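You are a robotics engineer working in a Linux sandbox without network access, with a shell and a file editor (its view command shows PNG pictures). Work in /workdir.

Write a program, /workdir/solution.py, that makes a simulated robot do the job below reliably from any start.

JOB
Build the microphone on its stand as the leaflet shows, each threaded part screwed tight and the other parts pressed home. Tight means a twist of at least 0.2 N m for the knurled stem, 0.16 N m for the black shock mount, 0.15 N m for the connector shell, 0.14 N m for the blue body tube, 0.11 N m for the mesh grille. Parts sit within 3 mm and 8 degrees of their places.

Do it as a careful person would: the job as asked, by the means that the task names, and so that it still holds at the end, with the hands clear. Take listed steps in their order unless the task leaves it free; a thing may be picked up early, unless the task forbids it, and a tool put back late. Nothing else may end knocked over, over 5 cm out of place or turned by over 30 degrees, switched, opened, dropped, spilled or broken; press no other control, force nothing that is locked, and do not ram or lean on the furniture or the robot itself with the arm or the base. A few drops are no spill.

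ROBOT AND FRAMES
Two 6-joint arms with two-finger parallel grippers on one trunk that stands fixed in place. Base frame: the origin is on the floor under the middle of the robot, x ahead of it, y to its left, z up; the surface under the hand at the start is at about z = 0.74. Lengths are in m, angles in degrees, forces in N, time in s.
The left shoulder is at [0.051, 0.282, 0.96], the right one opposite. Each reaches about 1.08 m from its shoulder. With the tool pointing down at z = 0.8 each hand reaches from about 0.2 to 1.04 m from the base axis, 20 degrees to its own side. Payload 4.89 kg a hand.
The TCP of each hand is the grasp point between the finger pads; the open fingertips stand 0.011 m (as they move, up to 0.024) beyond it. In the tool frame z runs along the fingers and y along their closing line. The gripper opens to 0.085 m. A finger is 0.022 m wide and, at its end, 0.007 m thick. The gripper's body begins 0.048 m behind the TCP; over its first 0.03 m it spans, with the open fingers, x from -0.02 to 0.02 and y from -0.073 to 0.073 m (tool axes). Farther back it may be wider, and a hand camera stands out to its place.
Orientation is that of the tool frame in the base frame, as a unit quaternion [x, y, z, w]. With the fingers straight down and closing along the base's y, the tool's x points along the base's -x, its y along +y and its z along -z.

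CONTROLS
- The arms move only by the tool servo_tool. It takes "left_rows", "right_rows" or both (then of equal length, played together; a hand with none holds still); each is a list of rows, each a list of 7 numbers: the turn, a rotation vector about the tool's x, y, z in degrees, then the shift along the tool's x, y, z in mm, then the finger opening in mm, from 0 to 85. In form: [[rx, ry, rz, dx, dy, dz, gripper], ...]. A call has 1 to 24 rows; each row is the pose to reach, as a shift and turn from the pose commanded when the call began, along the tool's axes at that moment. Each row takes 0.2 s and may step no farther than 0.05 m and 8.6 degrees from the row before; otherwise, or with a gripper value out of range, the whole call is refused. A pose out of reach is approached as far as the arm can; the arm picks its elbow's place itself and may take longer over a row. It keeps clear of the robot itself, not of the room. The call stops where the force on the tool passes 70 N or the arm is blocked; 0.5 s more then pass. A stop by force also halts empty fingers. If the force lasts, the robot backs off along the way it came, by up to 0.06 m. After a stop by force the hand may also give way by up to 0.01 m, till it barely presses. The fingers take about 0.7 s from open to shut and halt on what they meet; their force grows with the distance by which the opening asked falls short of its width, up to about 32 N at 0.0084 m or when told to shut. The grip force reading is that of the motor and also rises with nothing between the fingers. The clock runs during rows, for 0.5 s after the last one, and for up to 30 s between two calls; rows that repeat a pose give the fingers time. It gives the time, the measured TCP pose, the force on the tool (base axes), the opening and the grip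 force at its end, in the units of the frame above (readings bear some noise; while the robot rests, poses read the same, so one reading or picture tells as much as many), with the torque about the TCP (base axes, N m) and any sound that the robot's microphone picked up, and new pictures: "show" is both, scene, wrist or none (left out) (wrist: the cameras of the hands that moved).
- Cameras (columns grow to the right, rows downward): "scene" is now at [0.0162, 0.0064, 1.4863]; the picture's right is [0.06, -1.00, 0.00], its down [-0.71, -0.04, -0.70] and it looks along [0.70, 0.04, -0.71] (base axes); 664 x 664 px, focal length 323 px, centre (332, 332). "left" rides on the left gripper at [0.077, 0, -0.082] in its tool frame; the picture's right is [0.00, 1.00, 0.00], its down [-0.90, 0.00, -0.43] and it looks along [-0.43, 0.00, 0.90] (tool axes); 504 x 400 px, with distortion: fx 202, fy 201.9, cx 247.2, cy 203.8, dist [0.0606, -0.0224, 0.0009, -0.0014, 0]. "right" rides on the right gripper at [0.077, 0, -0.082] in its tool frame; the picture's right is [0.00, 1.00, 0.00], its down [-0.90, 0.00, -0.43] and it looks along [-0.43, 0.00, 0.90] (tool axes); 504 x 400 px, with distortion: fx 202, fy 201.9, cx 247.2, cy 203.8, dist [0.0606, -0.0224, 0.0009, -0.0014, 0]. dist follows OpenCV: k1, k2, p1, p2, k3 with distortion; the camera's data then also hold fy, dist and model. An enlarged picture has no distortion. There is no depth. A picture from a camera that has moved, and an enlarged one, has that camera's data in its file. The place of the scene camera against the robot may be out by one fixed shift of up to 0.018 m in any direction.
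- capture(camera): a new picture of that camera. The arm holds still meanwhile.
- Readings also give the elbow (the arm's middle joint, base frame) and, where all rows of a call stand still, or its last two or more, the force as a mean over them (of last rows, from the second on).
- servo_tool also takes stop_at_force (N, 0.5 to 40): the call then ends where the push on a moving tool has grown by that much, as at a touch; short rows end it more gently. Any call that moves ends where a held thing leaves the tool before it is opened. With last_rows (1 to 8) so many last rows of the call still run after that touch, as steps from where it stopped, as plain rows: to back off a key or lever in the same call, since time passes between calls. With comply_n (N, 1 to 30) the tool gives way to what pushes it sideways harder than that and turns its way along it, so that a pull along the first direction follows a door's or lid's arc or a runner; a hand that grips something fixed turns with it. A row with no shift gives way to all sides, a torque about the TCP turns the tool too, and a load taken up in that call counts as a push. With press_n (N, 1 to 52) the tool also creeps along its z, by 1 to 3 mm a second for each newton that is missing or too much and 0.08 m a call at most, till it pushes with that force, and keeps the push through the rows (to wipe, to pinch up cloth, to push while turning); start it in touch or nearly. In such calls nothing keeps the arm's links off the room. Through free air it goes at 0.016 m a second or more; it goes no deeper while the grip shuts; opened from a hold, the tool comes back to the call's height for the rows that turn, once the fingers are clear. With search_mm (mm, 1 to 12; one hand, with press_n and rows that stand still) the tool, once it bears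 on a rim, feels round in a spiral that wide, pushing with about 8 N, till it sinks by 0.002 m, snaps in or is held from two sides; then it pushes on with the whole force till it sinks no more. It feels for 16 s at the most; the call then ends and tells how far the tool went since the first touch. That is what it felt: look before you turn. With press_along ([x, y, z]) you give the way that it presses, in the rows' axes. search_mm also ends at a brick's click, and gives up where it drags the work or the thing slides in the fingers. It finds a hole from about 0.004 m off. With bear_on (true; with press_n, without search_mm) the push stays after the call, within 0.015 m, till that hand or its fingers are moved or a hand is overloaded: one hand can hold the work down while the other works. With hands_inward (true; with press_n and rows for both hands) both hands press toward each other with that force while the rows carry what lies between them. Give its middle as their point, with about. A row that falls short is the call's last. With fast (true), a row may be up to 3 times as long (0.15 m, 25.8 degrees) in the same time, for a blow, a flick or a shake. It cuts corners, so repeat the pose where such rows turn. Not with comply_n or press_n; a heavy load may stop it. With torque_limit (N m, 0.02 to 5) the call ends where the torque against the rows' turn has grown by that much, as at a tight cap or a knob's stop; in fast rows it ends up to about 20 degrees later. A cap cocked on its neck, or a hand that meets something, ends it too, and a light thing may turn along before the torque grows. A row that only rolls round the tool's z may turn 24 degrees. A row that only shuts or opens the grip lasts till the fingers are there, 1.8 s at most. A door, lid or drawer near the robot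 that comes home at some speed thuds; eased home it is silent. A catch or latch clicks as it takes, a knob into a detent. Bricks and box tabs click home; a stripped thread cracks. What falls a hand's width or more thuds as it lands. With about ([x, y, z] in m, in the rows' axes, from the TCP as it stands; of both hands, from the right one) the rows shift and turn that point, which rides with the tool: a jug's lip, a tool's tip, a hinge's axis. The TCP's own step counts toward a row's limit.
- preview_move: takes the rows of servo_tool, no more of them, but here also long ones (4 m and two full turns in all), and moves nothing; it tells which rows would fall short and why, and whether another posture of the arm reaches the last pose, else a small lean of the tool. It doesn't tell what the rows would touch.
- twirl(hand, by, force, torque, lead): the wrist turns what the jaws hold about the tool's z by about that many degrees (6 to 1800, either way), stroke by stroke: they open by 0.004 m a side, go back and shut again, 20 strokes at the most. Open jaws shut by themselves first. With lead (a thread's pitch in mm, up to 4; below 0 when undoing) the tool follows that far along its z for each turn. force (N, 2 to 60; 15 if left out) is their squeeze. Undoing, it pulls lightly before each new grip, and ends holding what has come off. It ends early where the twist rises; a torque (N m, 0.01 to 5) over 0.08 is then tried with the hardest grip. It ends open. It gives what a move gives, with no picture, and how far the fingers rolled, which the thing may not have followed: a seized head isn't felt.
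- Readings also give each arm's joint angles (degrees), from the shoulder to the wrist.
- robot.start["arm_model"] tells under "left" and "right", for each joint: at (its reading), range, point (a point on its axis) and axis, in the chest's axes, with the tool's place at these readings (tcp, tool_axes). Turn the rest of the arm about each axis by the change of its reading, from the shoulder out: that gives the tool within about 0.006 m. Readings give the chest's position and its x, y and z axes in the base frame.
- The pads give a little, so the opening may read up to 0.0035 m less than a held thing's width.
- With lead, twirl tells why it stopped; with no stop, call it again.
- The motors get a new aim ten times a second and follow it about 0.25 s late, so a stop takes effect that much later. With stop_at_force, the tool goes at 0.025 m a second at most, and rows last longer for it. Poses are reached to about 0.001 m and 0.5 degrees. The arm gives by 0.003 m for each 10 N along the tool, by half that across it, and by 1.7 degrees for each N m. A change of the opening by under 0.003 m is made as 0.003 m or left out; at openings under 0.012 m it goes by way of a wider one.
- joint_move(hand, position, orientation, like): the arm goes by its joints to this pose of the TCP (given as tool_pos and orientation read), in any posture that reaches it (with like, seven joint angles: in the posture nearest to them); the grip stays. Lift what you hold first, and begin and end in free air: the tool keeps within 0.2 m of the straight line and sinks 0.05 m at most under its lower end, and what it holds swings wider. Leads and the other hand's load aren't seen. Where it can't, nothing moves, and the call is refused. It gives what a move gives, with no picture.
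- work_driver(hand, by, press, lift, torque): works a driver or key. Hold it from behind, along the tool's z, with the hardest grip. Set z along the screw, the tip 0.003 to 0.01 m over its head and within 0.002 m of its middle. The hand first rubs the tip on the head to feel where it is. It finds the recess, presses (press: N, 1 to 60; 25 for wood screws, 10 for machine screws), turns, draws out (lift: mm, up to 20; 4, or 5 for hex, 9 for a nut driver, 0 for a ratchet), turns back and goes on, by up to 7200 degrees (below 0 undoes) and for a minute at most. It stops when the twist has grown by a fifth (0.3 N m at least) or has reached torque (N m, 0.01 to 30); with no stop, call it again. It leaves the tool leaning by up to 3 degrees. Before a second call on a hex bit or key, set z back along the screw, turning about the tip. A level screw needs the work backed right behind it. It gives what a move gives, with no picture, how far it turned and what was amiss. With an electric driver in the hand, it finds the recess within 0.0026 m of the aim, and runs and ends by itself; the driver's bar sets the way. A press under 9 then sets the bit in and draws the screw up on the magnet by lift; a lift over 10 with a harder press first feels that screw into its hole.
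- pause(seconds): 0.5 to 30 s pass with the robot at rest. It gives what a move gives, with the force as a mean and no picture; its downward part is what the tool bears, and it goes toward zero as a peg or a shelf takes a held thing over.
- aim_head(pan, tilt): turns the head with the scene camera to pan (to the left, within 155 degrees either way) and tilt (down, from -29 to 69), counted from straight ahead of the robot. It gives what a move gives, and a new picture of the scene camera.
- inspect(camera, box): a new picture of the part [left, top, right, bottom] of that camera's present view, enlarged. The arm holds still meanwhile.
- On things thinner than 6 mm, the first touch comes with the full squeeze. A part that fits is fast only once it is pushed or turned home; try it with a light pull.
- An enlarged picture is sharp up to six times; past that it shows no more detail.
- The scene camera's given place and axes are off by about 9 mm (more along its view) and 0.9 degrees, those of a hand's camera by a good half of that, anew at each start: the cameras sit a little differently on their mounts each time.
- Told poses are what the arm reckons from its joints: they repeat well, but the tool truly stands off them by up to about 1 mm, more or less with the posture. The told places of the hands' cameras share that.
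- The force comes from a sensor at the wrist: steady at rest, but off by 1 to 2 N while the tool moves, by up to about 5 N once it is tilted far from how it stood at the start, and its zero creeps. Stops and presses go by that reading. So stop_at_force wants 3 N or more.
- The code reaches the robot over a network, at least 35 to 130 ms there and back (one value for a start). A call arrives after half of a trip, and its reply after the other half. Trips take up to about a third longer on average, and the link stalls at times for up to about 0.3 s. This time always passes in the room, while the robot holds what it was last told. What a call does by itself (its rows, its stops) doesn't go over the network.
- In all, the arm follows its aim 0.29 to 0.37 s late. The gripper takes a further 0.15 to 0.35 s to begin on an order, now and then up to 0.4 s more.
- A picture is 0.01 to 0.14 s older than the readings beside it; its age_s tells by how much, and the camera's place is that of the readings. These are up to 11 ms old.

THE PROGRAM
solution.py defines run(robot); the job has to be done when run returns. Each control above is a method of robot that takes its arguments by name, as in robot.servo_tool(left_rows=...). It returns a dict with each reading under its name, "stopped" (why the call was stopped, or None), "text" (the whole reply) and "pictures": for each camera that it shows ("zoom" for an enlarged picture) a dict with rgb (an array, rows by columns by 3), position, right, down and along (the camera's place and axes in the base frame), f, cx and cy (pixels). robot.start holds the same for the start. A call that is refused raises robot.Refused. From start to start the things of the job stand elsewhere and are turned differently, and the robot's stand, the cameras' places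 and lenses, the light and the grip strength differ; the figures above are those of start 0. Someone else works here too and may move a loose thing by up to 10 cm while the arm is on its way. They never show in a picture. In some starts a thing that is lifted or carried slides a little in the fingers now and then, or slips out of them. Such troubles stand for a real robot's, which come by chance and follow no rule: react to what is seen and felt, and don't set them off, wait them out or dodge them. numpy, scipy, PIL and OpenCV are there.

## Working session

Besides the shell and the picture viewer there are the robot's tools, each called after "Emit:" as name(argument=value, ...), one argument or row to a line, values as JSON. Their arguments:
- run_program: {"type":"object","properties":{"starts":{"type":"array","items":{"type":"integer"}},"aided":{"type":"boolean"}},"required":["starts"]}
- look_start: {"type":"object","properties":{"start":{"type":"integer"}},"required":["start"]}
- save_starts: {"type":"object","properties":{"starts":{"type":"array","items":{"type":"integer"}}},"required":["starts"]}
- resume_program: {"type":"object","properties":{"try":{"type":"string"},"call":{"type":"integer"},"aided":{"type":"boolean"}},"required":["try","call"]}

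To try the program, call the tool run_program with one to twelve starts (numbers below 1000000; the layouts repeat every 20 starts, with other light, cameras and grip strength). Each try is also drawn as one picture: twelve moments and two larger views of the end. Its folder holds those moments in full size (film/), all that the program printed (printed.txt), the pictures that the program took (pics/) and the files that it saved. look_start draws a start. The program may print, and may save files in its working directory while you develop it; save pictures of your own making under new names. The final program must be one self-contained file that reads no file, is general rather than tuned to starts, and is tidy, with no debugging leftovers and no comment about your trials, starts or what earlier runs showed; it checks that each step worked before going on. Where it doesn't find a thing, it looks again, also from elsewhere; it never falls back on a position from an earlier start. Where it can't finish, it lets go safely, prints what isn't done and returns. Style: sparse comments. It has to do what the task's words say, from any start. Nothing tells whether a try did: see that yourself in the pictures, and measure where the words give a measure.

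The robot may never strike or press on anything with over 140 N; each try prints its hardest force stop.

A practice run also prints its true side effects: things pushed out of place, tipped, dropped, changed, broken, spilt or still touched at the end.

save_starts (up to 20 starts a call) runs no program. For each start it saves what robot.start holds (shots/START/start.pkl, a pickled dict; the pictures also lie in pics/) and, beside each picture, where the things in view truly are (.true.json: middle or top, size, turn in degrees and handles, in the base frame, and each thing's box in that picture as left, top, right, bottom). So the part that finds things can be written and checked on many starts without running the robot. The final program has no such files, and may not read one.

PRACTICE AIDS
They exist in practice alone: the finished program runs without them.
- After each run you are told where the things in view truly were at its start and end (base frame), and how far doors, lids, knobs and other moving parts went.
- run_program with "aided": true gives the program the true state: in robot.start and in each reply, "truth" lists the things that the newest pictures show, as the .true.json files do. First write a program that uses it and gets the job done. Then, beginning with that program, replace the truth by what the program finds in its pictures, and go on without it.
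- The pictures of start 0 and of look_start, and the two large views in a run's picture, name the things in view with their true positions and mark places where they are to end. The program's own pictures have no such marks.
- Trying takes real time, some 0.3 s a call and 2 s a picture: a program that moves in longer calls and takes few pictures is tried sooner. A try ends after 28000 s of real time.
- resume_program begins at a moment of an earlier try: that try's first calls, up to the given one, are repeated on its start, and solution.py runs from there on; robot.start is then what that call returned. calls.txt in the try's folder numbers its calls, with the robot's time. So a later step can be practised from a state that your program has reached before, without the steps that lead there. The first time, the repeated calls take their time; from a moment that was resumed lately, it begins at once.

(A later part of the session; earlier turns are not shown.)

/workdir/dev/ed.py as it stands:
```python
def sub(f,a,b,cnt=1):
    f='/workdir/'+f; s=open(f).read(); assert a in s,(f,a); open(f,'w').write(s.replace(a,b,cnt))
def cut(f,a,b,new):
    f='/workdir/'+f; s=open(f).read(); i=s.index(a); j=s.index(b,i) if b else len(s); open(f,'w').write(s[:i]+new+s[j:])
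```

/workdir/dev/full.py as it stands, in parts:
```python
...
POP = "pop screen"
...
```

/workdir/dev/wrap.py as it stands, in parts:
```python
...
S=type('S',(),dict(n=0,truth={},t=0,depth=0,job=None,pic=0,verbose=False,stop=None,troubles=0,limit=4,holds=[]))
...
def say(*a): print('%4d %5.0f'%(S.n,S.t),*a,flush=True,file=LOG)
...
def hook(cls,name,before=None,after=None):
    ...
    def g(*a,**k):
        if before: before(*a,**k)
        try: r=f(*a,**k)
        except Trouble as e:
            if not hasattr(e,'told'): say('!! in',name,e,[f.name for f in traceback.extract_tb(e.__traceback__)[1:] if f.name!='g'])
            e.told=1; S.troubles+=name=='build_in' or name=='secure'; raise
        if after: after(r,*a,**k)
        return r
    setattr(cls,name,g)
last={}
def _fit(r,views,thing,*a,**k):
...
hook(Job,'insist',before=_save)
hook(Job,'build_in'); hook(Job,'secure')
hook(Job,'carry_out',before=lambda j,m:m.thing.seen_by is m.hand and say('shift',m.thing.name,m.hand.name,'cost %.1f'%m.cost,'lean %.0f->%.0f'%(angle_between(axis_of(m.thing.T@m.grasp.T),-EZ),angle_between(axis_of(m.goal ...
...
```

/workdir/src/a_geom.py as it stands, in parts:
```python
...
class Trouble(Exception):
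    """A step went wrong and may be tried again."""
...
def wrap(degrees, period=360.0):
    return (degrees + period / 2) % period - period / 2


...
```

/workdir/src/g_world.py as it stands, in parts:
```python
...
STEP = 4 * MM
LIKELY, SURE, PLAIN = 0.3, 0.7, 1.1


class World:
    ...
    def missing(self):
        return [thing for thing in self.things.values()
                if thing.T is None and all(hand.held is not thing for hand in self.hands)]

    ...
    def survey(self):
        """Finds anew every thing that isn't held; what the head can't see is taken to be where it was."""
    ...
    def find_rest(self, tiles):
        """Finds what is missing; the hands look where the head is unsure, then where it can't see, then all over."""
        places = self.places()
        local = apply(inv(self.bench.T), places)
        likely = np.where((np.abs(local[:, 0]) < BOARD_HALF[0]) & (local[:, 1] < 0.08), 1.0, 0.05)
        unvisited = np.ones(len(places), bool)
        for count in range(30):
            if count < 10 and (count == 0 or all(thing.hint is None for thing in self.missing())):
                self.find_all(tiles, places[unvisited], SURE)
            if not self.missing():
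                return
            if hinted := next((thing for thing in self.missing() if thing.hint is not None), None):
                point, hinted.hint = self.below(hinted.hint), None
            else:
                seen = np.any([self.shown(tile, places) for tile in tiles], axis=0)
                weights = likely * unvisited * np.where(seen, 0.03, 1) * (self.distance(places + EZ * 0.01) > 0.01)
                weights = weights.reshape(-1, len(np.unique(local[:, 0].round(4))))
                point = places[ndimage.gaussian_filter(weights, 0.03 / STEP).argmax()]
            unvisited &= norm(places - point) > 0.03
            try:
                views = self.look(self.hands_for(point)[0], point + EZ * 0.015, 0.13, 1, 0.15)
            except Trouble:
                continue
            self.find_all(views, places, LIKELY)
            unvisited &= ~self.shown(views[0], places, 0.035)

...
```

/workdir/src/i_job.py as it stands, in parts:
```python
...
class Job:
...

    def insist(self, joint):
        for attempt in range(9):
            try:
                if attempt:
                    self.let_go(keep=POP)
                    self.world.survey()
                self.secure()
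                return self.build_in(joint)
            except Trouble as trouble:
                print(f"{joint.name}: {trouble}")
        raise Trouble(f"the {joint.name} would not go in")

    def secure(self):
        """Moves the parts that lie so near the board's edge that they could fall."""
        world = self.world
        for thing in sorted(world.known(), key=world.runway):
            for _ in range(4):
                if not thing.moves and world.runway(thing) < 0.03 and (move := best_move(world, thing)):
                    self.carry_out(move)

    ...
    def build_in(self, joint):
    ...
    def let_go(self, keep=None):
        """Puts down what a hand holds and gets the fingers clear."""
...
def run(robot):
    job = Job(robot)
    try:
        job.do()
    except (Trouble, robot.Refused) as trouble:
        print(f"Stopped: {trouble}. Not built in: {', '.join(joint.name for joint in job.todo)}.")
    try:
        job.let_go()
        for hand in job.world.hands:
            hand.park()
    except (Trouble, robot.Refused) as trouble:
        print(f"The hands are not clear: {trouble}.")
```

```bash
cd /workdir; cat src/e_vision.py
```

```text
# ---------------------------------------------------------------- seeing

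BINS = 8
STILL = np.zeros((1, 3), np.float32)
FIXED = 1e-3
JITTER = (0.05, 0.05, 0.1, 0.01, 0.01, 0.02)


class Thing:
    """The pieces of a rigid thing, and its pose where that is known."""

    def __init__(self, name):
        self.name, self.T, self.hint, self.seen_by, self.moves = name, None, None, None, 0
        self.pieces, self.solids, self.refuted = [], [], []
        self.round = all(isinstance(p, Lathe) and np.allclose(p.T, np.eye(4)) for p in PIECES[name])
        self.add(name, np.eye(4))

    def add(self, name, T):
        self.pieces += [(piece, T @ piece.T) for piece in PIECES[name]]
        self.solids += [solid.at(T @ piece.T) for piece in PIECES[name] for solid in piece.solids()]
        self.hull = np.vstack([apply(P, piece.hull()) for piece, P in self.pieces])
        self.middle = (self.hull.min(axis=0) + self.hull.max(axis=0)) / 2
        self.reach = norm(self.hull - self.middle).max()

    def distance(self, points):
        """How far points, given in its own frame, lie outside the thing."""
        return np.min([solid.distance(points) for solid in self.solids], axis=0)

    @cached_property
    def balls(self):
        """Balls that cover the thing's surface."""
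        spans = [np.linspace(low, high, int((high - low) / 0.011) + 2)
                 for low, high in zip(self.hull.min(axis=0) + 2 * MM, self.hull.max(axis=0) - 2 * MM)]
        points = np.stack(np.meshgrid(*spans), axis=-1).reshape(-1, 3)
        points = points[np.abs(self.distance(points) + 3 * MM) < 7 * MM]
        return np.column_stack([points, np.full(len(points), 2.5 * MM)])

    def lose(self, why="is not where it was"):
        self.refuted.append(self.centre())
        self.T = None
        raise Trouble(f"the {self.name} {why}")

    def placed(self, T=None):
        T = self.T if T is None else T
        return [(piece, T @ P) for piece, P in self.pieces]

    def centre(self, T=None):
        return apply(self.T if T is None else T, self.middle[None])[..., 0, :]

    @property
    def tilt(self):
        return angle_between(axis_of(self.T), EZ)

    def resting(self, tilt, yaws):
        """Poses that rest on the level z = 0, with the thing's middle over the origin."""
        R = turn(EZ, np.asarray(yaws, float)) @ turn(EX, tilt)
        return pose(-(R @ self.middle) * [1, 1, 0] - EZ * (self.hull @ R[0, 2]).min(), R)

    def stances(self, tilts, step):
        spans = [360 if 0 < tilt < 180 or self.name == "foot" else 1 if self.round else 180 for tilt in tilts]
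        return np.concatenate([self.resting(tilt, np.arange(0, span, step)) for tilt, span in zip(tilts, spans)])


class Eye:
    """A camera, with the pose by which it truly sits off its given place, and how it sees the mat's colour."""

    def __init__(self):
        self.fix, self.mat = np.eye(4), None


class View:
    """An undistorted picture, and the pieces of the robot that stand in it."""

    def __init__(self, picture, eye, blockers=()):
        axes = np.column_stack([picture[key] for key in ("right", "down", "along")])
        self.told = pose(picture["position"], Rotation.from_matrix(axes).as_matrix())
        self.eye, self.blockers, self.jitter = eye, list(blockers), np.eye(4)
        self.f, self.c = picture["f"], np.array([picture["cx"], picture["cy"]]) - 0.5
        self.rgb = cv2.GaussianBlur(np.asarray(picture["rgb"], np.float32), (0, 0), 1.1)
        self.size = np.array(self.rgb.shape[1::-1])
        self.slopes = [cv2.Scharr(image, -1, *way, scale=1 / 32) for image in
                       (self.rgb, cv2.GaussianBlur(self.rgb, (0, 0), 3.5)) for way in ((1, 0), (0, 1))]
        self.noise = max(np.median(norm(self.slopes[0][::3, ::3])), 0.25)
        self._lines, self._maps = None, {}

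    @property
    def T(self):
        return self.told @ self.eye.fix @ self.jitter

    def project(self, points):
        T = self.T
        q = (points - pos(T)) @ rot(T)
        return q[..., :2] / np.maximum(q[..., 2:], 1e-6) * self.f + self.c

    def rays(self, uv):
        return np.append((uv - self.c) / self.f, np.ones_like(uv[..., :1]), axis=-1) @ rot(self.T).T

    def shows(self, points, margin=3):
        uv = self.project(points)
        return np.all((uv > margin) & (uv < self.size - 1 - margin), axis=-1)

    def sees(self, points, others):
        eye = pos(self.T)
        return self.shows(points) & (first_hit(self.blockers + others, eye, points - eye)[0] > 1)

    def pixel(self, point):
        """The width that a pixel covers at a point."""
        return max((point - pos(self.T)) @ axis_of(self.T), 0.02) / self.f

    def edges(self, thing, T, spacing, others=(), sources=None):
        """The thing's edge points that nothing hides, their normals in the picture, and how many there could be."""
        eye, placed = pos(self.T), thing.placed(T)
        sources = sources or placed
        found = [piece.edges((eye - pos(P)) @ rot(P), spacing) for piece, P in sources]
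        points = np.vstack([apply(P, e[:, :3]) for e, (_, P) in zip(found, sources)])
        ways = np.vstack([e[:, 3:] @ rot(P).T for e, (_, P) in zip(found, sources)])
        along = (self.project(points + ways * 1e-4) - self.project(points)) * 1e4
        rays = points - eye
        own = first_hit(placed, eye, rays)[0] > 1 - 0.4 * MM / norm(rays)
        own &= norm(along) * norm(rays) / self.f > 0.3
        seen = own & (first_hit(others, eye, rays)[0] > 1 - 0.4 * MM / norm(rays))
        return points[seen], unit(along[seen])[:, ::-1] * [1, -1], own.sum()

    def surface(self, thing, T, count=9):
        """Points spread over the side of the thing that faces the camera, and the map of each one's colour."""
        uv, placed = self.project(apply(T, thing.hull)), thing.placed(T)
        s = (np.arange(count) + 0.5) / count
        rays = self.rays(uv.min(axis=0) + np.ptp(uv, axis=0) * np.stack(np.meshgrid(s, s), -1).reshape(-1, 2))
        t, which = first_hit(placed, pos(self.T), rays)
        colours = np.array([BINS + 1 + list(COLOURS).index(piece.colour) for piece, _ in placed])
        return pos(self.T) + rays[which >= 0] * t[which >= 0, None], colours[which[which >= 0]]

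    def sharpness(self, slopes, nx, ny):
        """The slope along a direction, and from 0 to 1 how much sharper it is than shading and noise."""
        def size(i, x, y):
            g = slopes[i] * x + slopes[i + 1] * y
            return np.sqrt(np.einsum("...i,...i", g, g))
        across = size(0, nx, ny)
        sharp = np.maximum(across - 0.7 * size(0, -ny, nx) - size(2, nx, ny) - 0.7 * self.noise, 0)
        return across, sharp / (sharp + 1.5 * self.noise)

    def maps(self, cell):
        """Evidence for an edge in each direction, in any, and for each colour, in cells of so many pixels."""
        if self._lines is None:
            angles = np.arange(BINS, dtype=np.float32) * np.float32(np.pi / BINS)
            self._lines = [self.sharpness(self.slopes, np.cos(a), np.sin(a))[1] for a in angles]
        mat = self.eye.mat
        if (key := (cell, mat is None)) not in self._maps:
            maps = np.array([cv2.dilate(m, np.ones((cell | 1,) * 2))[::cell, ::cell] for m in self._lines])
            clutter = maps.mean(axis=0)
            grain = np.percentile(ndimage.uniform_filter(clutter, 5), 30)
            maps = [*(maps - grain - 0.14), clutter - grain]
            if mat is not None:
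                r, g, b = np.moveaxis(np.log((self.rgb[::cell, ::cell] + 8) / (mat + 8)), -1, 0)
                shade = np.dstack([r - b, g - (r + b) / 2, (r + g + b) / 3])
                cost = np.array([np.sum(((shade - mean) / spread) ** 2 + 2 * np.log(spread), -1)
                                 for mean, spread in COLOURS.values()])
                maps += list(np.exp((cost.min(axis=0) - cost) / 4) - 0.5)
            maps = self._maps[key] = np.array(maps, np.float32)
            maps[:, [0, -1]] = maps[:, :, [0, -1]] = 0
        return self._maps[key]

    def lookup(self, cell, layers, points, shifts=STILL):
        """The mean of the maps at the points, for each shift along the camera's axes."""
        maps, T = self.maps(cell), self.T
        q = ((points - pos(T)) @ rot(T)).astype(np.float32)
        scale = np.float32(self.f / cell) / np.maximum(q[:, 2] + shifts[:, 2:], np.float32(0.01))
        u, v = (np.clip((q[:, i] + shifts[:, i:i + 1]) * scale + np.float32(self.c[i] / cell + 0.5),
                        0, maps.shape[2 - i] - 1).astype(np.int32) for i in (0, 1))
        index = (layers.astype(np.int32) * maps.shape[1] + v) * maps.shape[2] + u
        return maps.take(index).sum(axis=1) / max(len(points), 1)

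    def halo(self, thing, T, cell):
        """Points that the picture shows just outside the thing's outline."""
        uv, ways = self.project(apply(T, thing.hull)), turn(EZ, np.arange(0, 360, 15.0))[:, :2, 0]
        outline, px = uv[(uv @ ways.T).argmax(axis=0)], self.pixel(thing.centre(T))
        uv = [outline + s * (np.roll(outline, -1, axis=0) - outline) + ways * (cell + margin * MM / px)
              for s, margin in ((0, 2), (0.5, 2), (0.25, 5), (0.75, 5), (0, 8), (0.5, 8))]
        return pos(self.T) + self.rays(np.vstack(uv)) * px * self.f

    def evidence(self, thing, T, cell, shifts=STILL, others=(), grain=9, loose=False):
        """How much the picture speaks for the thing at a pose. A loose thing should have plain ground round it."""
        sources = thing.placed(T) + [(mark, T) for mark in MARKS.get(thing.name, [])]
        points, normals, count = self.edges(thing, T, thing.reach / grain, others, sources)
        share, eye = min(1, len(normals) / (0.5 * count + 1)), pos(self.T)
        score = share * self.lookup(cell, direction_bin(normals), points, shifts)
        if self.eye.mat is not None:
            points, colours = self.surface(thing, T, grain)
            seen = first_hit(others, eye, points - eye)[0] > 1
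            score += share * (1.5 if loose else 0.7) * self.lookup(cell, colours[seen], points[seen], shifts)
            if loose:
                halo = self.halo(thing, T, cell)
                halo = halo[np.isinf(first_hit(others, eye, halo - eye)[0])]
                score -= 2.5 * self.lookup(cell, np.full(len(halo), BINS), halo, shifts) + 0.65
                score -= 0.8 * self.lookup(cell, np.resize(colours, len(halo)), halo, shifts)
        return score

    def imprint(self, thing, T):
        """Points along the thing's edges in its own frame, their normals in the picture, and the slopes there."""
        points, normals, _ = self.edges(thing, T, MM, self.blockers)
        across = normals @ rot(self.T)[:, :2].T
        points, normals = np.vstack([points + across * side * 0.7 * MM for side in (-1, 0, 1)]), np.tile(normals, (3, 1))
        shown = self.shows(points, 8)
        return apply(inv(T), points[shown]), normals[shown], self.slopes_at(points[None, shown], normals[shown])[0]

    def slopes_at(self, points, normals):
        uv = self.project(points).astype(np.float32)
        return sum(cv2.remap(self.slopes[2 + i], uv, None, cv2.INTER_LINEAR) * normals[:, i, None] for i in (0, 1))

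    def likeness(self, imprint, poses):
        """For each pose of a thing, how much the picture is like an imprint taken earlier: 1 at the most."""
        points, normals, old = imprint
        new = self.slopes_at(apply(poses, points), normals)
        alike = 2 * np.sum(old * new, -1) / (np.sum(old * old + new * new, -1) + self.noise ** 2)
        return np.maximum(alike, -0.5 * alike).mean(axis=-1)

    def peaks(self, uv, normals, span):
        """Offsets and weights of the edges that cross each normal within a span of pixels."""
        d = np.arange(-span - 1, span + 2)
        line = uv[:, None] + normals[:, None] * d[:, None]
        lines = [(line + normals[:, None, ::-1] * [side, -side]).astype(np.float32) for side in (-2, 0, 2)]
        slopes = [sum(cv2.remap(slope, at, None, cv2.INTER_LINEAR) for at in lines) / 3 for slope in self.slopes]
        across, sharp = self.sharpness(slopes, normals[:, 0, None, None], normals[:, 1, None, None])
        a, b, c = across[:, :-2], across[:, 1:-1], across[:, 2:]
        offsets = d[1:-1] + np.clip((c - a) / np.maximum(4 * b - 2 * a - 2 * c, 1e-6), -0.5, 0.5)
        return offsets, sharp[:, 1:-1] * (b > a) * (b >= c)


def direction_bin(normals):
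    return np.round(heading(normals) * BINS / 180).astype(int) % BINS


def grid(half_x, half_y, step):
    x, y = (np.arange(-round(half / step), round(half / step) + 1) * step for half in (half_x, half_y))
    return np.stack(np.meshgrid(x, y, [0.0]), axis=-1).reshape(-1, 3)


def rate(view, thing, starts, places, step, others=(), grain=9, loose=False):
    """The evidence for the thing in each start pose, shifted to each place."""
    scores = np.full((len(starts), len(places)), -2.0 * loose, np.float32)
    centres = places + thing.centre(starts).mean(axis=0)
    shown = np.flatnonzero(view.shows(centres) | (not loose))
    if len(shown):
        width = 0.4 * norm(centres[shown].mean(axis=0) - pos(view.T))
        patches = np.round((centres[shown] - centres[shown].mean(axis=0))[:, :2] / width)
        for patch in np.unique(patches, axis=0):
            members = shown[np.all(patches == patch, axis=1)]
            middle = places[members].mean(axis=0)
            cell = max(1, round(step / view.pixel(centres[members].mean(axis=0))))
            shifts = ((places[members] - middle) @ rot(view.T)).astype(np.float32)
            for i, start in enumerate(starts):
                scores[i, members] = view.evidence(thing, shifted(start, middle), cell, shifts, others, grain, loose)
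    return scores


def search(views, thing, starts, places, step, others=(), grain=12):
    """Puts the thing at the start pose and place with the most evidence in all views."""
    scores = sum(rate(view, thing, starts, places, step, view.blockers + list(others), grain) for view in views)
    i, j = np.unravel_index(scores.argmax(), scores.shape)
    thing.T = shifted(starts[i], places[j])
    return scores[i, j] / len(views)


def choose(views, thing, poses, marks, others=()):
    """Puts the thing at that one of the poses for which the given edges show best."""
    scores = np.zeros(len(poses))
    for view in views:
        cell = max(2, round(MM / view.pixel(thing.centre())))
        for i, T in enumerate(poses):
            points, normals, _ = view.edges(thing, T, MM, view.blockers + list(others), [(mark, T) for mark in marks])
            scores[i] += view.lookup(cell, direction_bin(normals), points)[0] * len(points)
    thing.T = poses[scores.argmax()]


def fit(views, thing, play, span=2 * MM, others=(), eye_play=None, about=None):
    """Moves a thing, and with eye_play the camera too, until its edges lie on those of the pictures.

    play gives the expected shifts (mm) and turns (degrees) along the axes of the pose about.
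    Returns how well the edges match in each view, from 0 to 1."""
    sigma = np.concatenate([play, eye_play or [FIXED] * 6] + [JITTER] * len(views))
    sigma *= np.tile(np.repeat([MM, np.pi / 180], 3), len(views) + 2)
    total, start, fix = np.zeros(len(sigma)), thing.T, views[0].eye.fix
    about = pose(thing.centre()) if about is None else about
    for reach in (span, span / 2, 0, 0):
        rows = []
        for i, view in enumerate(views):
            px = view.pixel(thing.centre())
            points, normals, _ = view.edges(thing, thing.T, max(5 * px, min(thing.reach / 45, 12 * px)), view.blockers + list(others))
            inside = view.shows(points, 5)
            points, normals = points[inside], normals[inside]
            q = (points - pos(view.T)) @ rot(view.T)
            m = np.column_stack([normals, -np.sum(normals * q[:, :2], 1) / q[:, 2]]) * view.f / q[:, 2:]
            push = m @ rot(view.T).T
            J = np.zeros((len(points), len(sigma)))
            J[:, :6] = np.hstack([push @ rot(about), np.cross(points - pos(about), push) @ rot(about)])
            J[:, 6:12] = J[:, 12 + 6 * i:18 + 6 * i] = -np.hstack([m, np.cross(q, m)])
            rows.append((view, points, normals, J, max(reach / px, 3)))
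        counts = np.array([len(row[1]) for row in rows])
        if counts.min() < 10:
            match = np.zeros(counts.sum())
            break
        widest = int(max(row[4] for row in rows) + 1)
        offsets, weights = map(np.vstack, zip(*(v.peaks(v.project(p), n, widest) for v, p, n, _, _ in rows)))
        J = np.vstack([row[3] for row in rows]) * sigma
        spread = np.repeat([row[4] / 2 for row in rows], counts)[:, None]
        x = np.zeros(len(sigma))
        for shrink in np.geomspace(1, 0.55, 8):
            near = weights * np.exp(-0.5 * ((offsets - (J @ x)[:, None]) / (spread * shrink)) ** 2)
            share = near / (near.sum(axis=1, keepdims=True) + 0.25) / 4
            x = np.linalg.solve(J.T @ (J * share.sum(axis=1)[:, None]) + np.eye(len(x)),
                                J.T @ np.sum(share * offsets, axis=1) - total)
        match = (weights * np.exp(-0.5 * ((offsets - (J @ x)[:, None]) / 1.5) ** 2)).max(axis=1)
        total += x
        step = total * sigma
        thing.T = about @ twist(step[:6]) @ inv(about) @ start
        if eye_play:
            views[0].eye.fix = fix @ twist(step[6:12])
        for i, view in enumerate(views):
            view.jitter = twist(step[12 + 6 * i:18 + 6 * i])
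    for view in views:
        view.jitter = np.eye(4)
    return np.array([part.sum() / max(len(part), 10) for part in np.split(match, np.cumsum(counts)[:-1])])
```

```bash
cd /workdir; cp -r src old/src5; cat src/a_geom.py | head -40; cat dev/ed.py; cat dev/dry.py | head -80
```

```text
"""Builds the studio microphone on its stand, step by step as its leaflet shows."""
from collections import namedtuple
from functools import cached_property

import cv2
import numpy as np
from scipy import ndimage
from scipy.spatial.transform import Rotation

MM = 0.001
EX, EY, EZ = np.eye(3)
DOWN = np.diag([-1.0, 1.0, -1.0])


class Trouble(Exception):
    """A step went wrong and may be tried again."""


# ---------------------------------------------------------------- geometry

def unit(v):
    v = np.asarray(v, float)
    return v / np.maximum(np.linalg.norm(v, axis=-1, keepdims=True), 1e-12)


def norm(v):
    return np.linalg.norm(v, axis=-1)


def turn(axis, degrees):
    return Rotation.from_rotvec(np.multiply.outer(np.radians(degrees), axis)).as_matrix()


def rotvec(R):
    return Rotation.from_matrix(R).as_rotvec(degrees=True)


def wrap(degrees, period=360.0):
    return (degrees + period / 2) % period - period / 2

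def sub(f,a,b,cnt=1):
    f='/workdir/'+f; s=open(f).read(); assert a in s,(f,a); open(f,'w').write(s.replace(a,b,cnt))
def cut(f,a,b,new):
    f='/workdir/'+f; s=open(f).read(); i=s.index(a); j=s.index(b,i) if b else len(s); open(f,'w').write(s[:i]+new+s[j:])
"""Dry run of the planner: perfect robot, no vision."""
from mock import *
import full
class Dry(Mock):
    class Refused(Exception): pass
    def __init__(s,n): super().__init__(n); s.rows=0; s.hands={}
    def servo_tool(s,left_rows=None,right_rows=None,**k):
        h=s.hands['left' if left_rows else 'right']; rows=np.array(left_rows or right_rows); s.rows+=len(rows)+3
        T=h.aim@pose(rows[-1,3:6]*MM,Rotation.from_rotvec(rows[-1,:3],degrees=True).as_matrix())
        return {**h.reply,'stopped':None,'text':'',h.name+'_tool_pos':pos(T),h.name+'_orientation':Rotation.from_matrix(rot(T)).as_quat(),h.name+'_width':getattr(s,'w',None) or rows[-1,6]*MM}
def look(w,hand,thing,radius,distance,point=None):
    w.look(hand,thing.centre() if point is None else point,radius,2,distance,thing); thing.seen_by=hand
Hand.rest=lambda h,s=0:0
Hand.picture=lambda h,p,r:type('V',(),dict(T=h.pose@CAMERA,blockers=[],imprint=lambda *a:0))()
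World.sight=lambda w,h,t:look(w,h,t,t.reach+.02,.05+t.centre()[2]-BOARD)
World.sight_stack=lambda w,h,v,half=0:setattr(w.stack,'seen_by',h)
World.find_socket=lambda *a:0
full.fit=lambda *a,**k:np.ones(2)
full.search=lambda *a,**k:0
full.rate=lambda v,t,s,p,*a:np.zeros((1,len(p)))
World.survey=lambda w:[h.park() for h in w.hands]
Job.check_hold=lambda j,h:0
Job.check_stack=lambda j,h:0
Hand.twirl=lambda h,d,l:(900,True)
Job.stroke=lambda *a:(0,True)
_take=Job.take
def take(j,h,p,g):
    grip=Hand.grip
    def gr(h,o): h.robot.w=g.width; grip(h,o); h.robot.w=None
    Hand.grip=gr
    try: _take(j,h,p,g)
    finally: Hand.grip=grip
Job.take=take
_co=Job.carry_out
def co(j,m):
    if m.thing.seen_by is m.hand: out.append('%s%s%s(%.1f %d>%d w%d)'%(m.thing.name[:4],'^' if angle_between(axis_of(m.goal),EZ)<5 and m.thing.tilt>5 else '~',m.hand.name[0],m.cost,angle_between(axis_of(m.thing.T@m.grasp.T),-EZ),angle_between(axis_of(m.goal@m.grasp.T),-EZ),m.grasp.width/MM))
    _co(j,m)
Job.carry_out=co
def build(n,seed=0):
    W,T=mock(n); r=Dry(n); W.robot=r; rng=np.random.default_rng(seed*100+n)
    for h in W.hands:
        h.robot=r; r.hands[h.name]=h; h.reply=r.servo_tool(**{h.name+'_rows':[[0]*6+[85]]})
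    for th in W.things.values():
        if th.T is None:
            th.T=pose([0,0,5]); th.T=shifted(th.resting(STANCES[th.name][0],[rng.uniform(0,360)])[0],W.bench.T[:3,:3]@[.33,-.1,0]+pos(W.bench.T))
        elif seed and th.name not in('foot','pop screen'):
            c=pose(th.centre()); th.T=shifted(c@pose(R=turn(EZ,rng.normal(0,8)))@inv(c)@th.T,rng.normal(0,.002,3)*[1,1,0])
    j=Job(r); j.world=W; return j
if __name__=='__main__':
  for a in sys.argv[1:]:
    n,seed=int(a)%20,int(a)//20; j=build(n,seed); out=[]; t0=time.time()
    try:
        for joint in JOINTS:
            j.secure(); j.build_in(joint)
    except Trouble as e:
        import traceback; out.append('FAIL %s: %s %s'%(joint.name,e,[f.name for f in traceback.extract_tb(e.__traceback__)[2:]]))
    print(a,' '.join(out),'%.0fs %d rows'%(time.time()-t0,j.world.robot.rows),flush=True)
```

```bash
cd /workdir/dev; python - <<'EOF'
from ed import *
sub('src/a_geom.py','from collections import namedtuple','import time\nfrom collections import namedtuple')
sub('src/g_world.py','LIKELY, SURE, PLAIN = 0.3, 0.7, 1.1','LIKELY, SURE, PLAIN = 0.3, 0.7, 1.1\nPATIENCE = 400')
sub('src/g_world.py','''        unvisited = np.ones(len(places), bool)
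''','''        unvisited, end = np.ones(len(places), bool), time.process_time() + PATIENCE
''')
sub('src/g_world.py','''            if not self.missing():
                return
            if hinted''','''            if not self.missing() or time.process_time() > end:
                return
            if hinted''')
cut('src/i_job.py','    def insist(','    def secure(','''    def insist(self, joint):
        for attempt in range(9):
            try:
                if attempt:
                    self.let_go(keep=POP)
                    self.world.survey()
                self.secure()
                return self.build_in(joint)
            except Exception as trouble:
                print(f"{joint.name}: {trouble}")
            if len(self.world.things[joint.name].refuted) > 4:
                raise Trouble(f"the {joint.name} can't be found")
        raise Trouble(f"the {joint.name} would not go in")

''')
sub('src/i_job.py','''    except (Trouble, robot.Refused) as trouble:
        print(f"Stopped''','''    except Exception as trouble:
        print(f"Stopped''')
sub('src/i_job.py','''    except (Trouble, robot.Refused) as trouble:
        print(f"The hands''','''    except Exception as trouble:
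        print(f"The hands''')
sub('dev/wrap.py','''            e.told=1; S.troubles+=name=='build_in' or name=='secure'; raise
''','''            e.told=1; S.troubles+=name=='build_in' or name=='secure'; raise
        except Exception as e:
            if not hasattr(e,'told'): say('!! BUG',traceback.format_exc()); S.troubles+=1
            e.told=1; raise
''')
sub('dev/wrap.py',"hook(Job,'build_in'); hook(Job,'secure')","hook(Job,'build_in'); hook(Job,'secure'); hook(Job,'let_go'); hook(World,'survey'); hook(World,'begin')")
EOF
cd /workdir; python build.py; cat > dev/stub.py <<'EOF'
import sys; sys.path.insert(0,'/workdir/dev'); import wrap
def run(robot): wrap.run(robot,verbose=True)
EOF
cp dev/stub.py solution.py; cd dev; OMP_NUM_THREADS=1 timeout 500 python dry.py 1 4
```

```text
Traceback (most recent call last):
  File "/workdir/dev/dry.py", line 54, in <module>
    j.secure(); j.build_in(joint)
                ~~~~~~~~~~^^^^^^^
  File "/workdir/dev/full.py", line 1607, in build_in
    snapped = self.mate(hand, joint)
  File "/workdir/dev/full.py", line 1796, in mate
    self.see_blade(hand, over(EZ * 0.025), -axis_of(self.world.stack.T, 1))
    ~~~~~~~~~~~~~~^^^^^^^^^^^^^^^^^^^^^^^^^^^^^^^^^^^^^^^^^^^^^^^^^^^^^^^^^
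  File "/workdir/dev/full.py", line 1850, in see_blade
    hand.hold = inv(hand.pose) @ shifted(blade.T, pos(stack.T) - pos(foot.T))
                                                                 ~~~^^^^^^^^
  File "/workdir/dev/full.py", line 59, in pos
    return T[..., :3, 3]
           ~^^^^^^^^^^^^
TypeError: 'NoneType' object is not subscriptable
```

```bash
cd /workdir/dev; python - <<'EOF'
from ed import *
sub('dev/dry.py',"full.search=lambda *a,**k:0","full.search=lambda v,t,s,*a,**k:setattr(t,'T',s[len(s)//2]) or 0")
EOF
OMP_NUM_THREADS=1 timeout 500 python dry.py 1 & OMP_NUM_THREADS=1 timeout 500 python dry.py 4; wait
```

```text
1 stem^l(3.1 40>49 w26) circ~r(6.3 1>1 w30) circ^l(3.9 42>49 w30) tube^r(3.8 30>59 w47) caps^r(4.9 64>35 w32) gril^r(2.5 39>50 w50) 52s 4856 rows
4 circ^r(4.2 42>49 w30) stem^l(4.1 19>70 w26) tube^r(3.0 19>70 w47) caps~r(5.9 16>16 w32) caps^r(4.6 44>52 w32) gril~r(4.3 20>20 w50) gril^r(2.4 39>50 w50) 54s 4800 rows
```

Emit:
run_program(
  starts=[2,3,1,4],
  aided=true,
)

```text
start 2: the program ran to its end; ended at 2940 s after 1348 calls; force stops 0; side effects: none; picture: runs/057_start2/film.png
truly, at the start (base frame, m): heavy round stand foot middle [0.486, 0.003, 0.772], turned 83.0 degrees; red rubber damper middle [0.62, 0.165, 0.757], turned -49.0 degrees; knurled stem middle [0.64, 0.092, 0.765], turned 95.0 degrees; black shock mount middle [0.498, 0.2, 0.767], turned 173.0 degrees; connector shell middle [0.677, 0.339, 0.774], turned 88.0 degrees; copper output transformer middle [0.655, 0.044, 0.764], turned 173.0 degrees; green circuit board middle [0.332, -0.357, 0.749], turned 91.0 degrees; blue body tube middle [0.421, -0.373, 0.776], turned 156.0 degrees; cream capsule deck middle [0.633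, -0.185, 0.766], turned -54.0 degrees; gold microphone capsule middle [0.575, -0.356, 0.758], turned -1.0 degrees; mesh grille middle [0.64, -0.353, 0.777], turned 155.0 degrees; pop screen middle [0.428, -0.277, 0.878], turned -94.0 degrees; microphone leaflet middle [0.799, -0.002, 0.885], turned -94.0 degrees; microphone work board middle [0.638, 0.009, 0.754], turned -94.0 degrees
truly, at the end (base frame, m): heavy round stand foot middle [0.486, 0.002, 0.772], turned 83.0 degrees; red rubber damper middle [0.487, 0.002, 0.777], turned -85.0 degrees; knurled stem middle [0.486, 0.002, 0.801], turned 61.0 degrees; black shock mount middle [0.486, 0.002, 0.826], turned 147.0 degrees; connector shell middle [0.486, 0.002, 0.847], turned 19.0 degrees; copper output transformer middle [0.486, 0.002, 0.873], turned 82.0 degrees; green circuit board middle [0.486, 0.002, 0.902], turned -98.0 degrees; blue body tube middle [0.486, 0.002, 0.897], turned 173.0 degrees; cream capsule deck middle [0.486, 0.002, 0.949], turned -16.0 degrees; gold microphone capsule middle [0.516, -0.22, 0.758], turned 146.0 degrees; mesh grille middle [0.638, -0.356, 0.777], turned -119.0 degrees; pop screen middle [0.428, -0.277, 0.878], turned -94.0 degrees; microphone work board middle [0.638, 0.009, 0.754], turned -94.0 degrees; microphone leaflet middle [0.799, -0.002, 0.885], turned -94.0 degrees
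stem: the left hand fell short
capsule: the part has turned in the fingers
capsule: the part found no way in
capsule: the part has turned in the fingers
capsule: the capsule is not where it was
left: ['capsule', 'grille', 'pop screen'] 1348 calls

start 3: the program ran to its end; ended at 2537 s after 1093 calls; force stops 0; side effects: none; picture: runs/057_start3/film.png
truly, at the start (base frame, m): heavy round stand foot middle [0.51, 0.07, 0.772], turned -9.0 degrees; red rubber damper middle [0.702, 0.1, 0.757], turned -114.0 degrees; knurled stem middle [0.484, 0.395, 0.765], turned -157.0 degrees; black shock mount middle [0.601, 0.417, 0.767], turned -14.0 degrees; connector shell middle [0.665, 0.251, 0.774], turned -80.0 degrees; copper output transformer middle [0.578, 0.214, 0.764], turned 18.0 degrees; green circuit board middle [0.428, -0.075, 0.75], turned 46.0 degrees; blue body tube middle [0.596, -0.235, 0.776], turned 116.0 degrees; cream capsule deck middle [0.642, -0.17, 0.766], turned 164.0 degrees; gold microphone capsule middle [0.455, -0.171, 0.758], turned -5.0 degrees; mesh grille middle [0.733, -0.29, 0.777], turned 180.0 degrees; pop screen middle [0.513, -0.252, 0.878], turned -90.0 degrees; microphone work board middle [0.702, 0.049, 0.754], turned -90.0 degrees; microphone leaflet middle [0.864, 0.05, 0.885], turned -90.0 degrees
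truly, at the end (base frame, m): heavy round stand foot middle [0.51, 0.07, 0.772], turned -9.0 degrees; red rubber damper middle [0.51, 0.07, 0.777], turned -93.0 degrees; knurled stem middle [0.51, 0.07, 0.801], turned -170.0 degrees; black shock mount middle [0.51, 0.07, 0.826], turned -47.0 degrees; connector shell middle [0.51, 0.07, 0.847], turned -124.0 degrees; copper output transformer middle [0.51, 0.07, 0.873], turned -11.0 degrees; green circuit board middle [0.51, 0.071, 0.902], turned -11.0 degrees; blue body tube middle [0.51, 0.07, 0.897], turned 148.0 degrees; cream capsule deck middle [0.51, 0.07, 0.949], turned 139.0 degrees; gold microphone capsule middle [0.51, 0.07, 0.976], turned 171.0 degrees; mesh grille middle [0.51, 0.07, 0.969], turned 132.0 degrees; pop screen middle [0.5, 0.009, 0.898], turned -9.0 degrees
damper: the damper is not where it was
left: [] 1093 calls

start 1: the program ran to its end; ended at 3171 s after 1530 calls; force stops 0; side effects: studio mic circuit is still touched; picture: runs/057_start1/film.png
truly, at the start (base frame, m): heavy round stand foot middle [0.514, 0.001, 0.772], turned -91.0 degrees; red rubber damper middle [0.383, 0.159, 0.757], turned 59.0 degrees; knurled stem middle [0.393, 0.068, 0.765], turned 131.0 degrees; black shock mount middle [0.514, 0.351, 0.767], turned 179.0 degrees; connector shell middle [0.501, 0.183, 0.774], turned 55.0 degrees; copper output transformer middle [0.633, 0.281, 0.764], turned 23.0 degrees; green circuit board middle [0.374, -0.352, 0.757], turned -49.0 degrees; blue body tube middle [0.584, -0.376, 0.776], turned -126.0 degrees; cream capsule deck middle [0.526, -0.126, 0.766], turned 107.0 degrees; gold microphone capsule middle [0.511, -0.278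, 0.758], turned 51.0 degrees; mesh grille middle [0.492, -0.35, 0.777], turned -40.0 degrees; pop screen middle [0.427, -0.313, 0.878], turned -92.0 degrees; microphone leaflet middle [0.787, -0.022, 0.885], turned -92.0 degrees; microphone work board middle [0.625, -0.018, 0.754], turned -92.0 degrees
truly, at the end (base frame, m): heavy round stand foot middle [0.516, 0.0, 0.772], turned -91.0 degrees; red rubber damper middle [0.517, 0.0, 0.777], turned 72.0 degrees; knurled stem middle [0.516, 0.0, 0.801], turned -176.0 degrees; black shock mount middle [0.516, 0.0, 0.826], turned 98.0 degrees; connector shell middle [0.516, 0.0, 0.847], turned 19.0 degrees; copper output transformer middle [0.514, -0.008, 0.879], turned 106.0 degrees; green circuit board middle [0.516, 0.0, 0.919], turned 89.0 degrees; blue body tube middle [0.582, -0.375, 0.776], turned 153.0 degrees; cream capsule deck middle [0.528, -0.127, 0.766], turned 107.0 degrees; gold microphone capsule middle [0.515, -0.28, 0.758], turned 54.0 degrees; mesh grille middle [0.491, -0.353, 0.777], turned -127.0 degrees; pop screen middle [0.429, -0.313, 0.878], turned -92.0 degrees; microphone work board middle [0.627, -0.018, 0.754], turned -92.0 degrees; microphone leaflet middle [0.788, -0.023, 0.885], turned -92.0 degrees
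circuit board: the part found no way in
circuit board: the part has turned in the fingers
circuit board: the part found no way in
circuit board: the part has turned in the fingers
circuit board: the right hand fell short
circuit board: the part met something above its place
left: ['circuit board', 'tube', 'deck', 'capsule', 'grille', 'pop screen'] 1530 calls

start 4: the program ran to its end; ended at 2266 s after 1017 calls; force stops 0; side effects: studio mic capsule is still touched; picture: runs/057_start4/film.png
truly, at the start (base frame, m): heavy round stand foot middle [0.782, -0.023, 0.772], turned -89.0 degrees; red rubber damper middle [0.831, 0.134, 0.757], turned -150.0 degrees; knurled stem middle [0.835, 0.313, 0.765], turned 15.0 degrees; black shock mount middle [0.691, 0.321, 0.767], turned 73.0 degrees; connector shell middle [0.603, 0.158, 0.774], turned -5.0 degrees; copper output transformer middle [0.742, 0.216, 0.764], turned -151.0 degrees; green circuit board middle [0.606, -0.345, 0.757], turned -116.0 degrees; blue body tube middle [0.902, -0.309, 0.776], turned -51.0 degrees; cream capsule deck middle [0.611, -0.153, 0.766], turned 7.0 degrees; gold microphone capsule middle [0.8, -0.19, 0.758], turned 178.0 degrees; mesh grille middle [0.79, -0.299, 0.777], turned 168.0 degrees; pop screen middle [0.67, -0.324, 0.878], turned -89.0 degrees; microphone work board middle [0.857, -0.022, 0.754], turned -89.0 degrees
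truly, at the end (base frame, m): heavy round stand foot middle [0.782, -0.022, 0.772], turned -90.0 degrees; red rubber damper middle [0.782, -0.022, 0.777], turned -164.0 degrees; knurled stem middle [0.782, -0.022, 0.801], turned 148.0 degrees; black shock mount middle [0.782, -0.022, 0.826], turned -8.0 degrees; connector shell middle [0.782, -0.022, 0.847], turned -53.0 degrees; copper output transformer middle [0.782, -0.022, 0.873], turned 89.0 degrees; blue body tube middle [0.782, -0.022, 0.897], turned -35.0 degrees; cream capsule deck middle [0.782, -0.022, 0.949], turned -38.0 degrees; gold microphone capsule middle [0.782, -0.019, 1.007], turned 91.0 degrees; mesh grille middle [0.79, -0.303, 0.777], turned -106.0 degrees; microphone work board middle [0.857, -0.022, 0.754], turned -89.0 degrees; microphone leaflet middle [1.019, -0.021, 0.885], turned -89.0 degrees
stem: the fingers did not get hold of the stem
capsule: the part has turned in the fingers
capsule: the part has turned in the fingers
capsule: the part has turned in the fingers
capsule: the part has turned in the fingers
left: ['capsule', 'grille', 'pop screen'] 1017 calls
```

```bash
cd /workdir/runs; sed -n '/===== capsule/,$p' 057_start4/log.txt | cut -c1-200 | head -120
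```

```text
 753  1749 ===== capsule cpu 95
 760  1763 sight right capsule m[0.62 0.64] [1.43 1.46] err [-0.16  0.51  0.37] tilt 95/95 yaw -0.6
 760  1763 shift capsule right cost 6.0 lean 16->16 tilt 95 w32 to [ 0.79 -0.2 ]
 768  1777 took capsule w31.5 f 29.7 marks 978 err [-0.36  0.36  0.29] tilt 95/95 yaw -0.7
 772  1784   hold 0.48/0.48 err [-0.51  0.51  0.18] tilt 95/94 yaw -0.9
 786  1808 sight right capsule m[0.65 0.67] [1.29 1.31] err [0.04 0.55 0.37] tilt 95/95 yaw -0.2
 786  1808 shift capsule right cost 4.6 lean 45->53 tilt 0 w32 to [ 0.64 -0.1 ]
 794  1825 took capsule w31.5 f 29.5 marks 864 err [-0.19  0.13  0.4 ] tilt 95/95 yaw -0.1
 799  1835   SLID 0.40/0.49 [-0.01  0.    1.6 ] 0.0 err [ 0.25  0.42 -0.69] tilt 0/0 yaw -0.0
 814  1865 stack right m[0.69 0.62] err [-0.12  0.27] yaw 0.4
 814  1865 foot right err [-0.12  0.27] yaw 0.4
 821  1878 stack right m[0.61 0.74] err [-0.13  0.3 ] yaw 0.1
 828  1891 sight right capsule m[0.63 0.64] [1.06 1.15] err [-0.49  0.03 -0.  ] tilt 0/0 yaw -0.2
 836  1901 took capsule w8.7 f 32.0 marks 216 err [-0.37  0.63 -0.6 ] tilt 0/0 yaw -0.1
 840  1910   hover m[0.67] [ 0.33  0.03 -0.  ]
 842  1911   SLID 0.53/0.67 [ 3.15  0.   -0.64] 24.042899825783767 err [-0.   -3.36 -0.36] tilt 24/1 yaw 0.1
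 842  1911 !! in build_in the part has turned in the fingers ['build_in', 'mate', 'check']
 849  1934   SLID 0.49/0.62 [-0.97  0.   -2.2 ] 0.0 err [ 1.34 -2.66  1.12] tilt 0/24 yaw -0.1
 865  1956   find capsule 6 0.68 err [ 1.62  1.09 -7.63] tilt 95/75 yaw -63.9
 865  1956    capsule err [-9.14 -4.68  7.  ] tilt 0/75 yaw 8.0
 865  1956    grille err [1.67 4.66 0.25] tilt 90/90
 865  1956 surveyed; missing []
 872  1980 stack right m[0.68 0.61] err [-0.11  0.38] yaw -0.0
 872  1980 foot right err [-0.11  0.38] yaw -0.0
 879  1993 stack right m[0.61 0.73] err [-0.38  0.34] yaw 0.4
 886  2009 sight right capsule m[0.53 0.59] [-0.02  0.92] err [ 2.27 -4.39 -3.7 ] tilt 4/75 yaw 1.0
 894  2021 took capsule w9.3 f 31.7 marks 162 err [ 2.47 -4.93 -3.7 ] tilt 4/74 yaw -1.1
 900  2037   hover m[0.67] [ 0.15  0.15 -0.  ]
 902  2038   SLID 0.39/0.56 [ 1.47  0.   -1.19] 11.258803934155994 err [ 0.38 -5.65 -2.72] tilt 11/79 yaw -0.6
 902  2038 !! in build_in the part has turned in the fingers ['build_in', 'mate', 'check']
 907  2053   SLID 0.45/0.55 [-0.02  0.   -4.  ] 0.0 err [ 3.13 -5.58  0.07] tilt 0/90 yaw 63.7
 923  2077    capsule err [ 5.38 -9.25  7.  ] tilt 0/75 yaw -0.0
 923  2077    grille err [1.67 4.66 0.25] tilt 90/90
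 923  2077 surveyed; missing []
 930  2094 stack right m[0.69 0.62] err [-0.15  0.3 ] yaw -0.0
 930  2094 foot right err [-0.15  0.3 ] yaw -0.0
 937  2107 stack right m[0.61 0.73] err [-0.3   0.26] yaw -0.0
 944  2124 sight right capsule m[0.49 0.58] [0.   0.79] err [ 2.18 -3.86 -3.56] tilt 5/75 yaw 1.1
 952  2135 took capsule w9.3 f 31.9 marks 192 err [ 2.19 -3.85 -3.66] tilt 5/75 yaw -1.9
 958  2151   hover m[0.68] [ 0.36 -0.02 -0.  ]
 960  2152   SLID 0.47/0.64 [ 2.35  0.   -2.23] 17.775031454559702 err [-0.35 -6.43 -2.36] tilt 18/80 yaw -3.1
 960  2152 !! in build_in the part has turned in the fingers ['build_in', 'mate', 'check']
 965  2168   hold 0.56/0.68 err [ 2.58 -4.66 -3.78] tilt 0/98 yaw 4.8
 980  2190    capsule err [  6.38 -10.25   7.  ] tilt 0/75 yaw -0.0
 980  2190    grille err [1.67 4.66 0.25] tilt 90/90
 980  2190 surveyed; missing []
 987  2207 stack right m[0.69 0.62] err [-0.06  0.32] yaw 0.1
 987  2207 foot right err [-0.06  0.32] yaw 0.1
 994  2220 stack right m[0.61 0.74] err [-0.21  0.3 ] yaw 0.6
1001  2236 sight right capsule m[0.54 0.58] [-0.02  0.88] err [ 2.31 -2.95 -4.14] tilt 5/75 yaw 0.3
1009  2248 took capsule w9.3 f 32.0 marks 204 err [ 1.56 -3.8  -4.04] tilt 5/76 yaw -5.0
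1015  2264   hover m[0.66] [ 0.15 -0.   -0.  ]
1017  2266   SLID 0.48/0.62 [ 2.03  0.   -1.48] 17.775031454559702 err [-0.51 -6.22 -2.96] tilt 18/71 yaw -0.5
1017  2266 !! in build_in the part has turned in the fingers ['build_in', 'mate', 'check']
1017  2266 GUARD
1017  2266 end cpu 150
```

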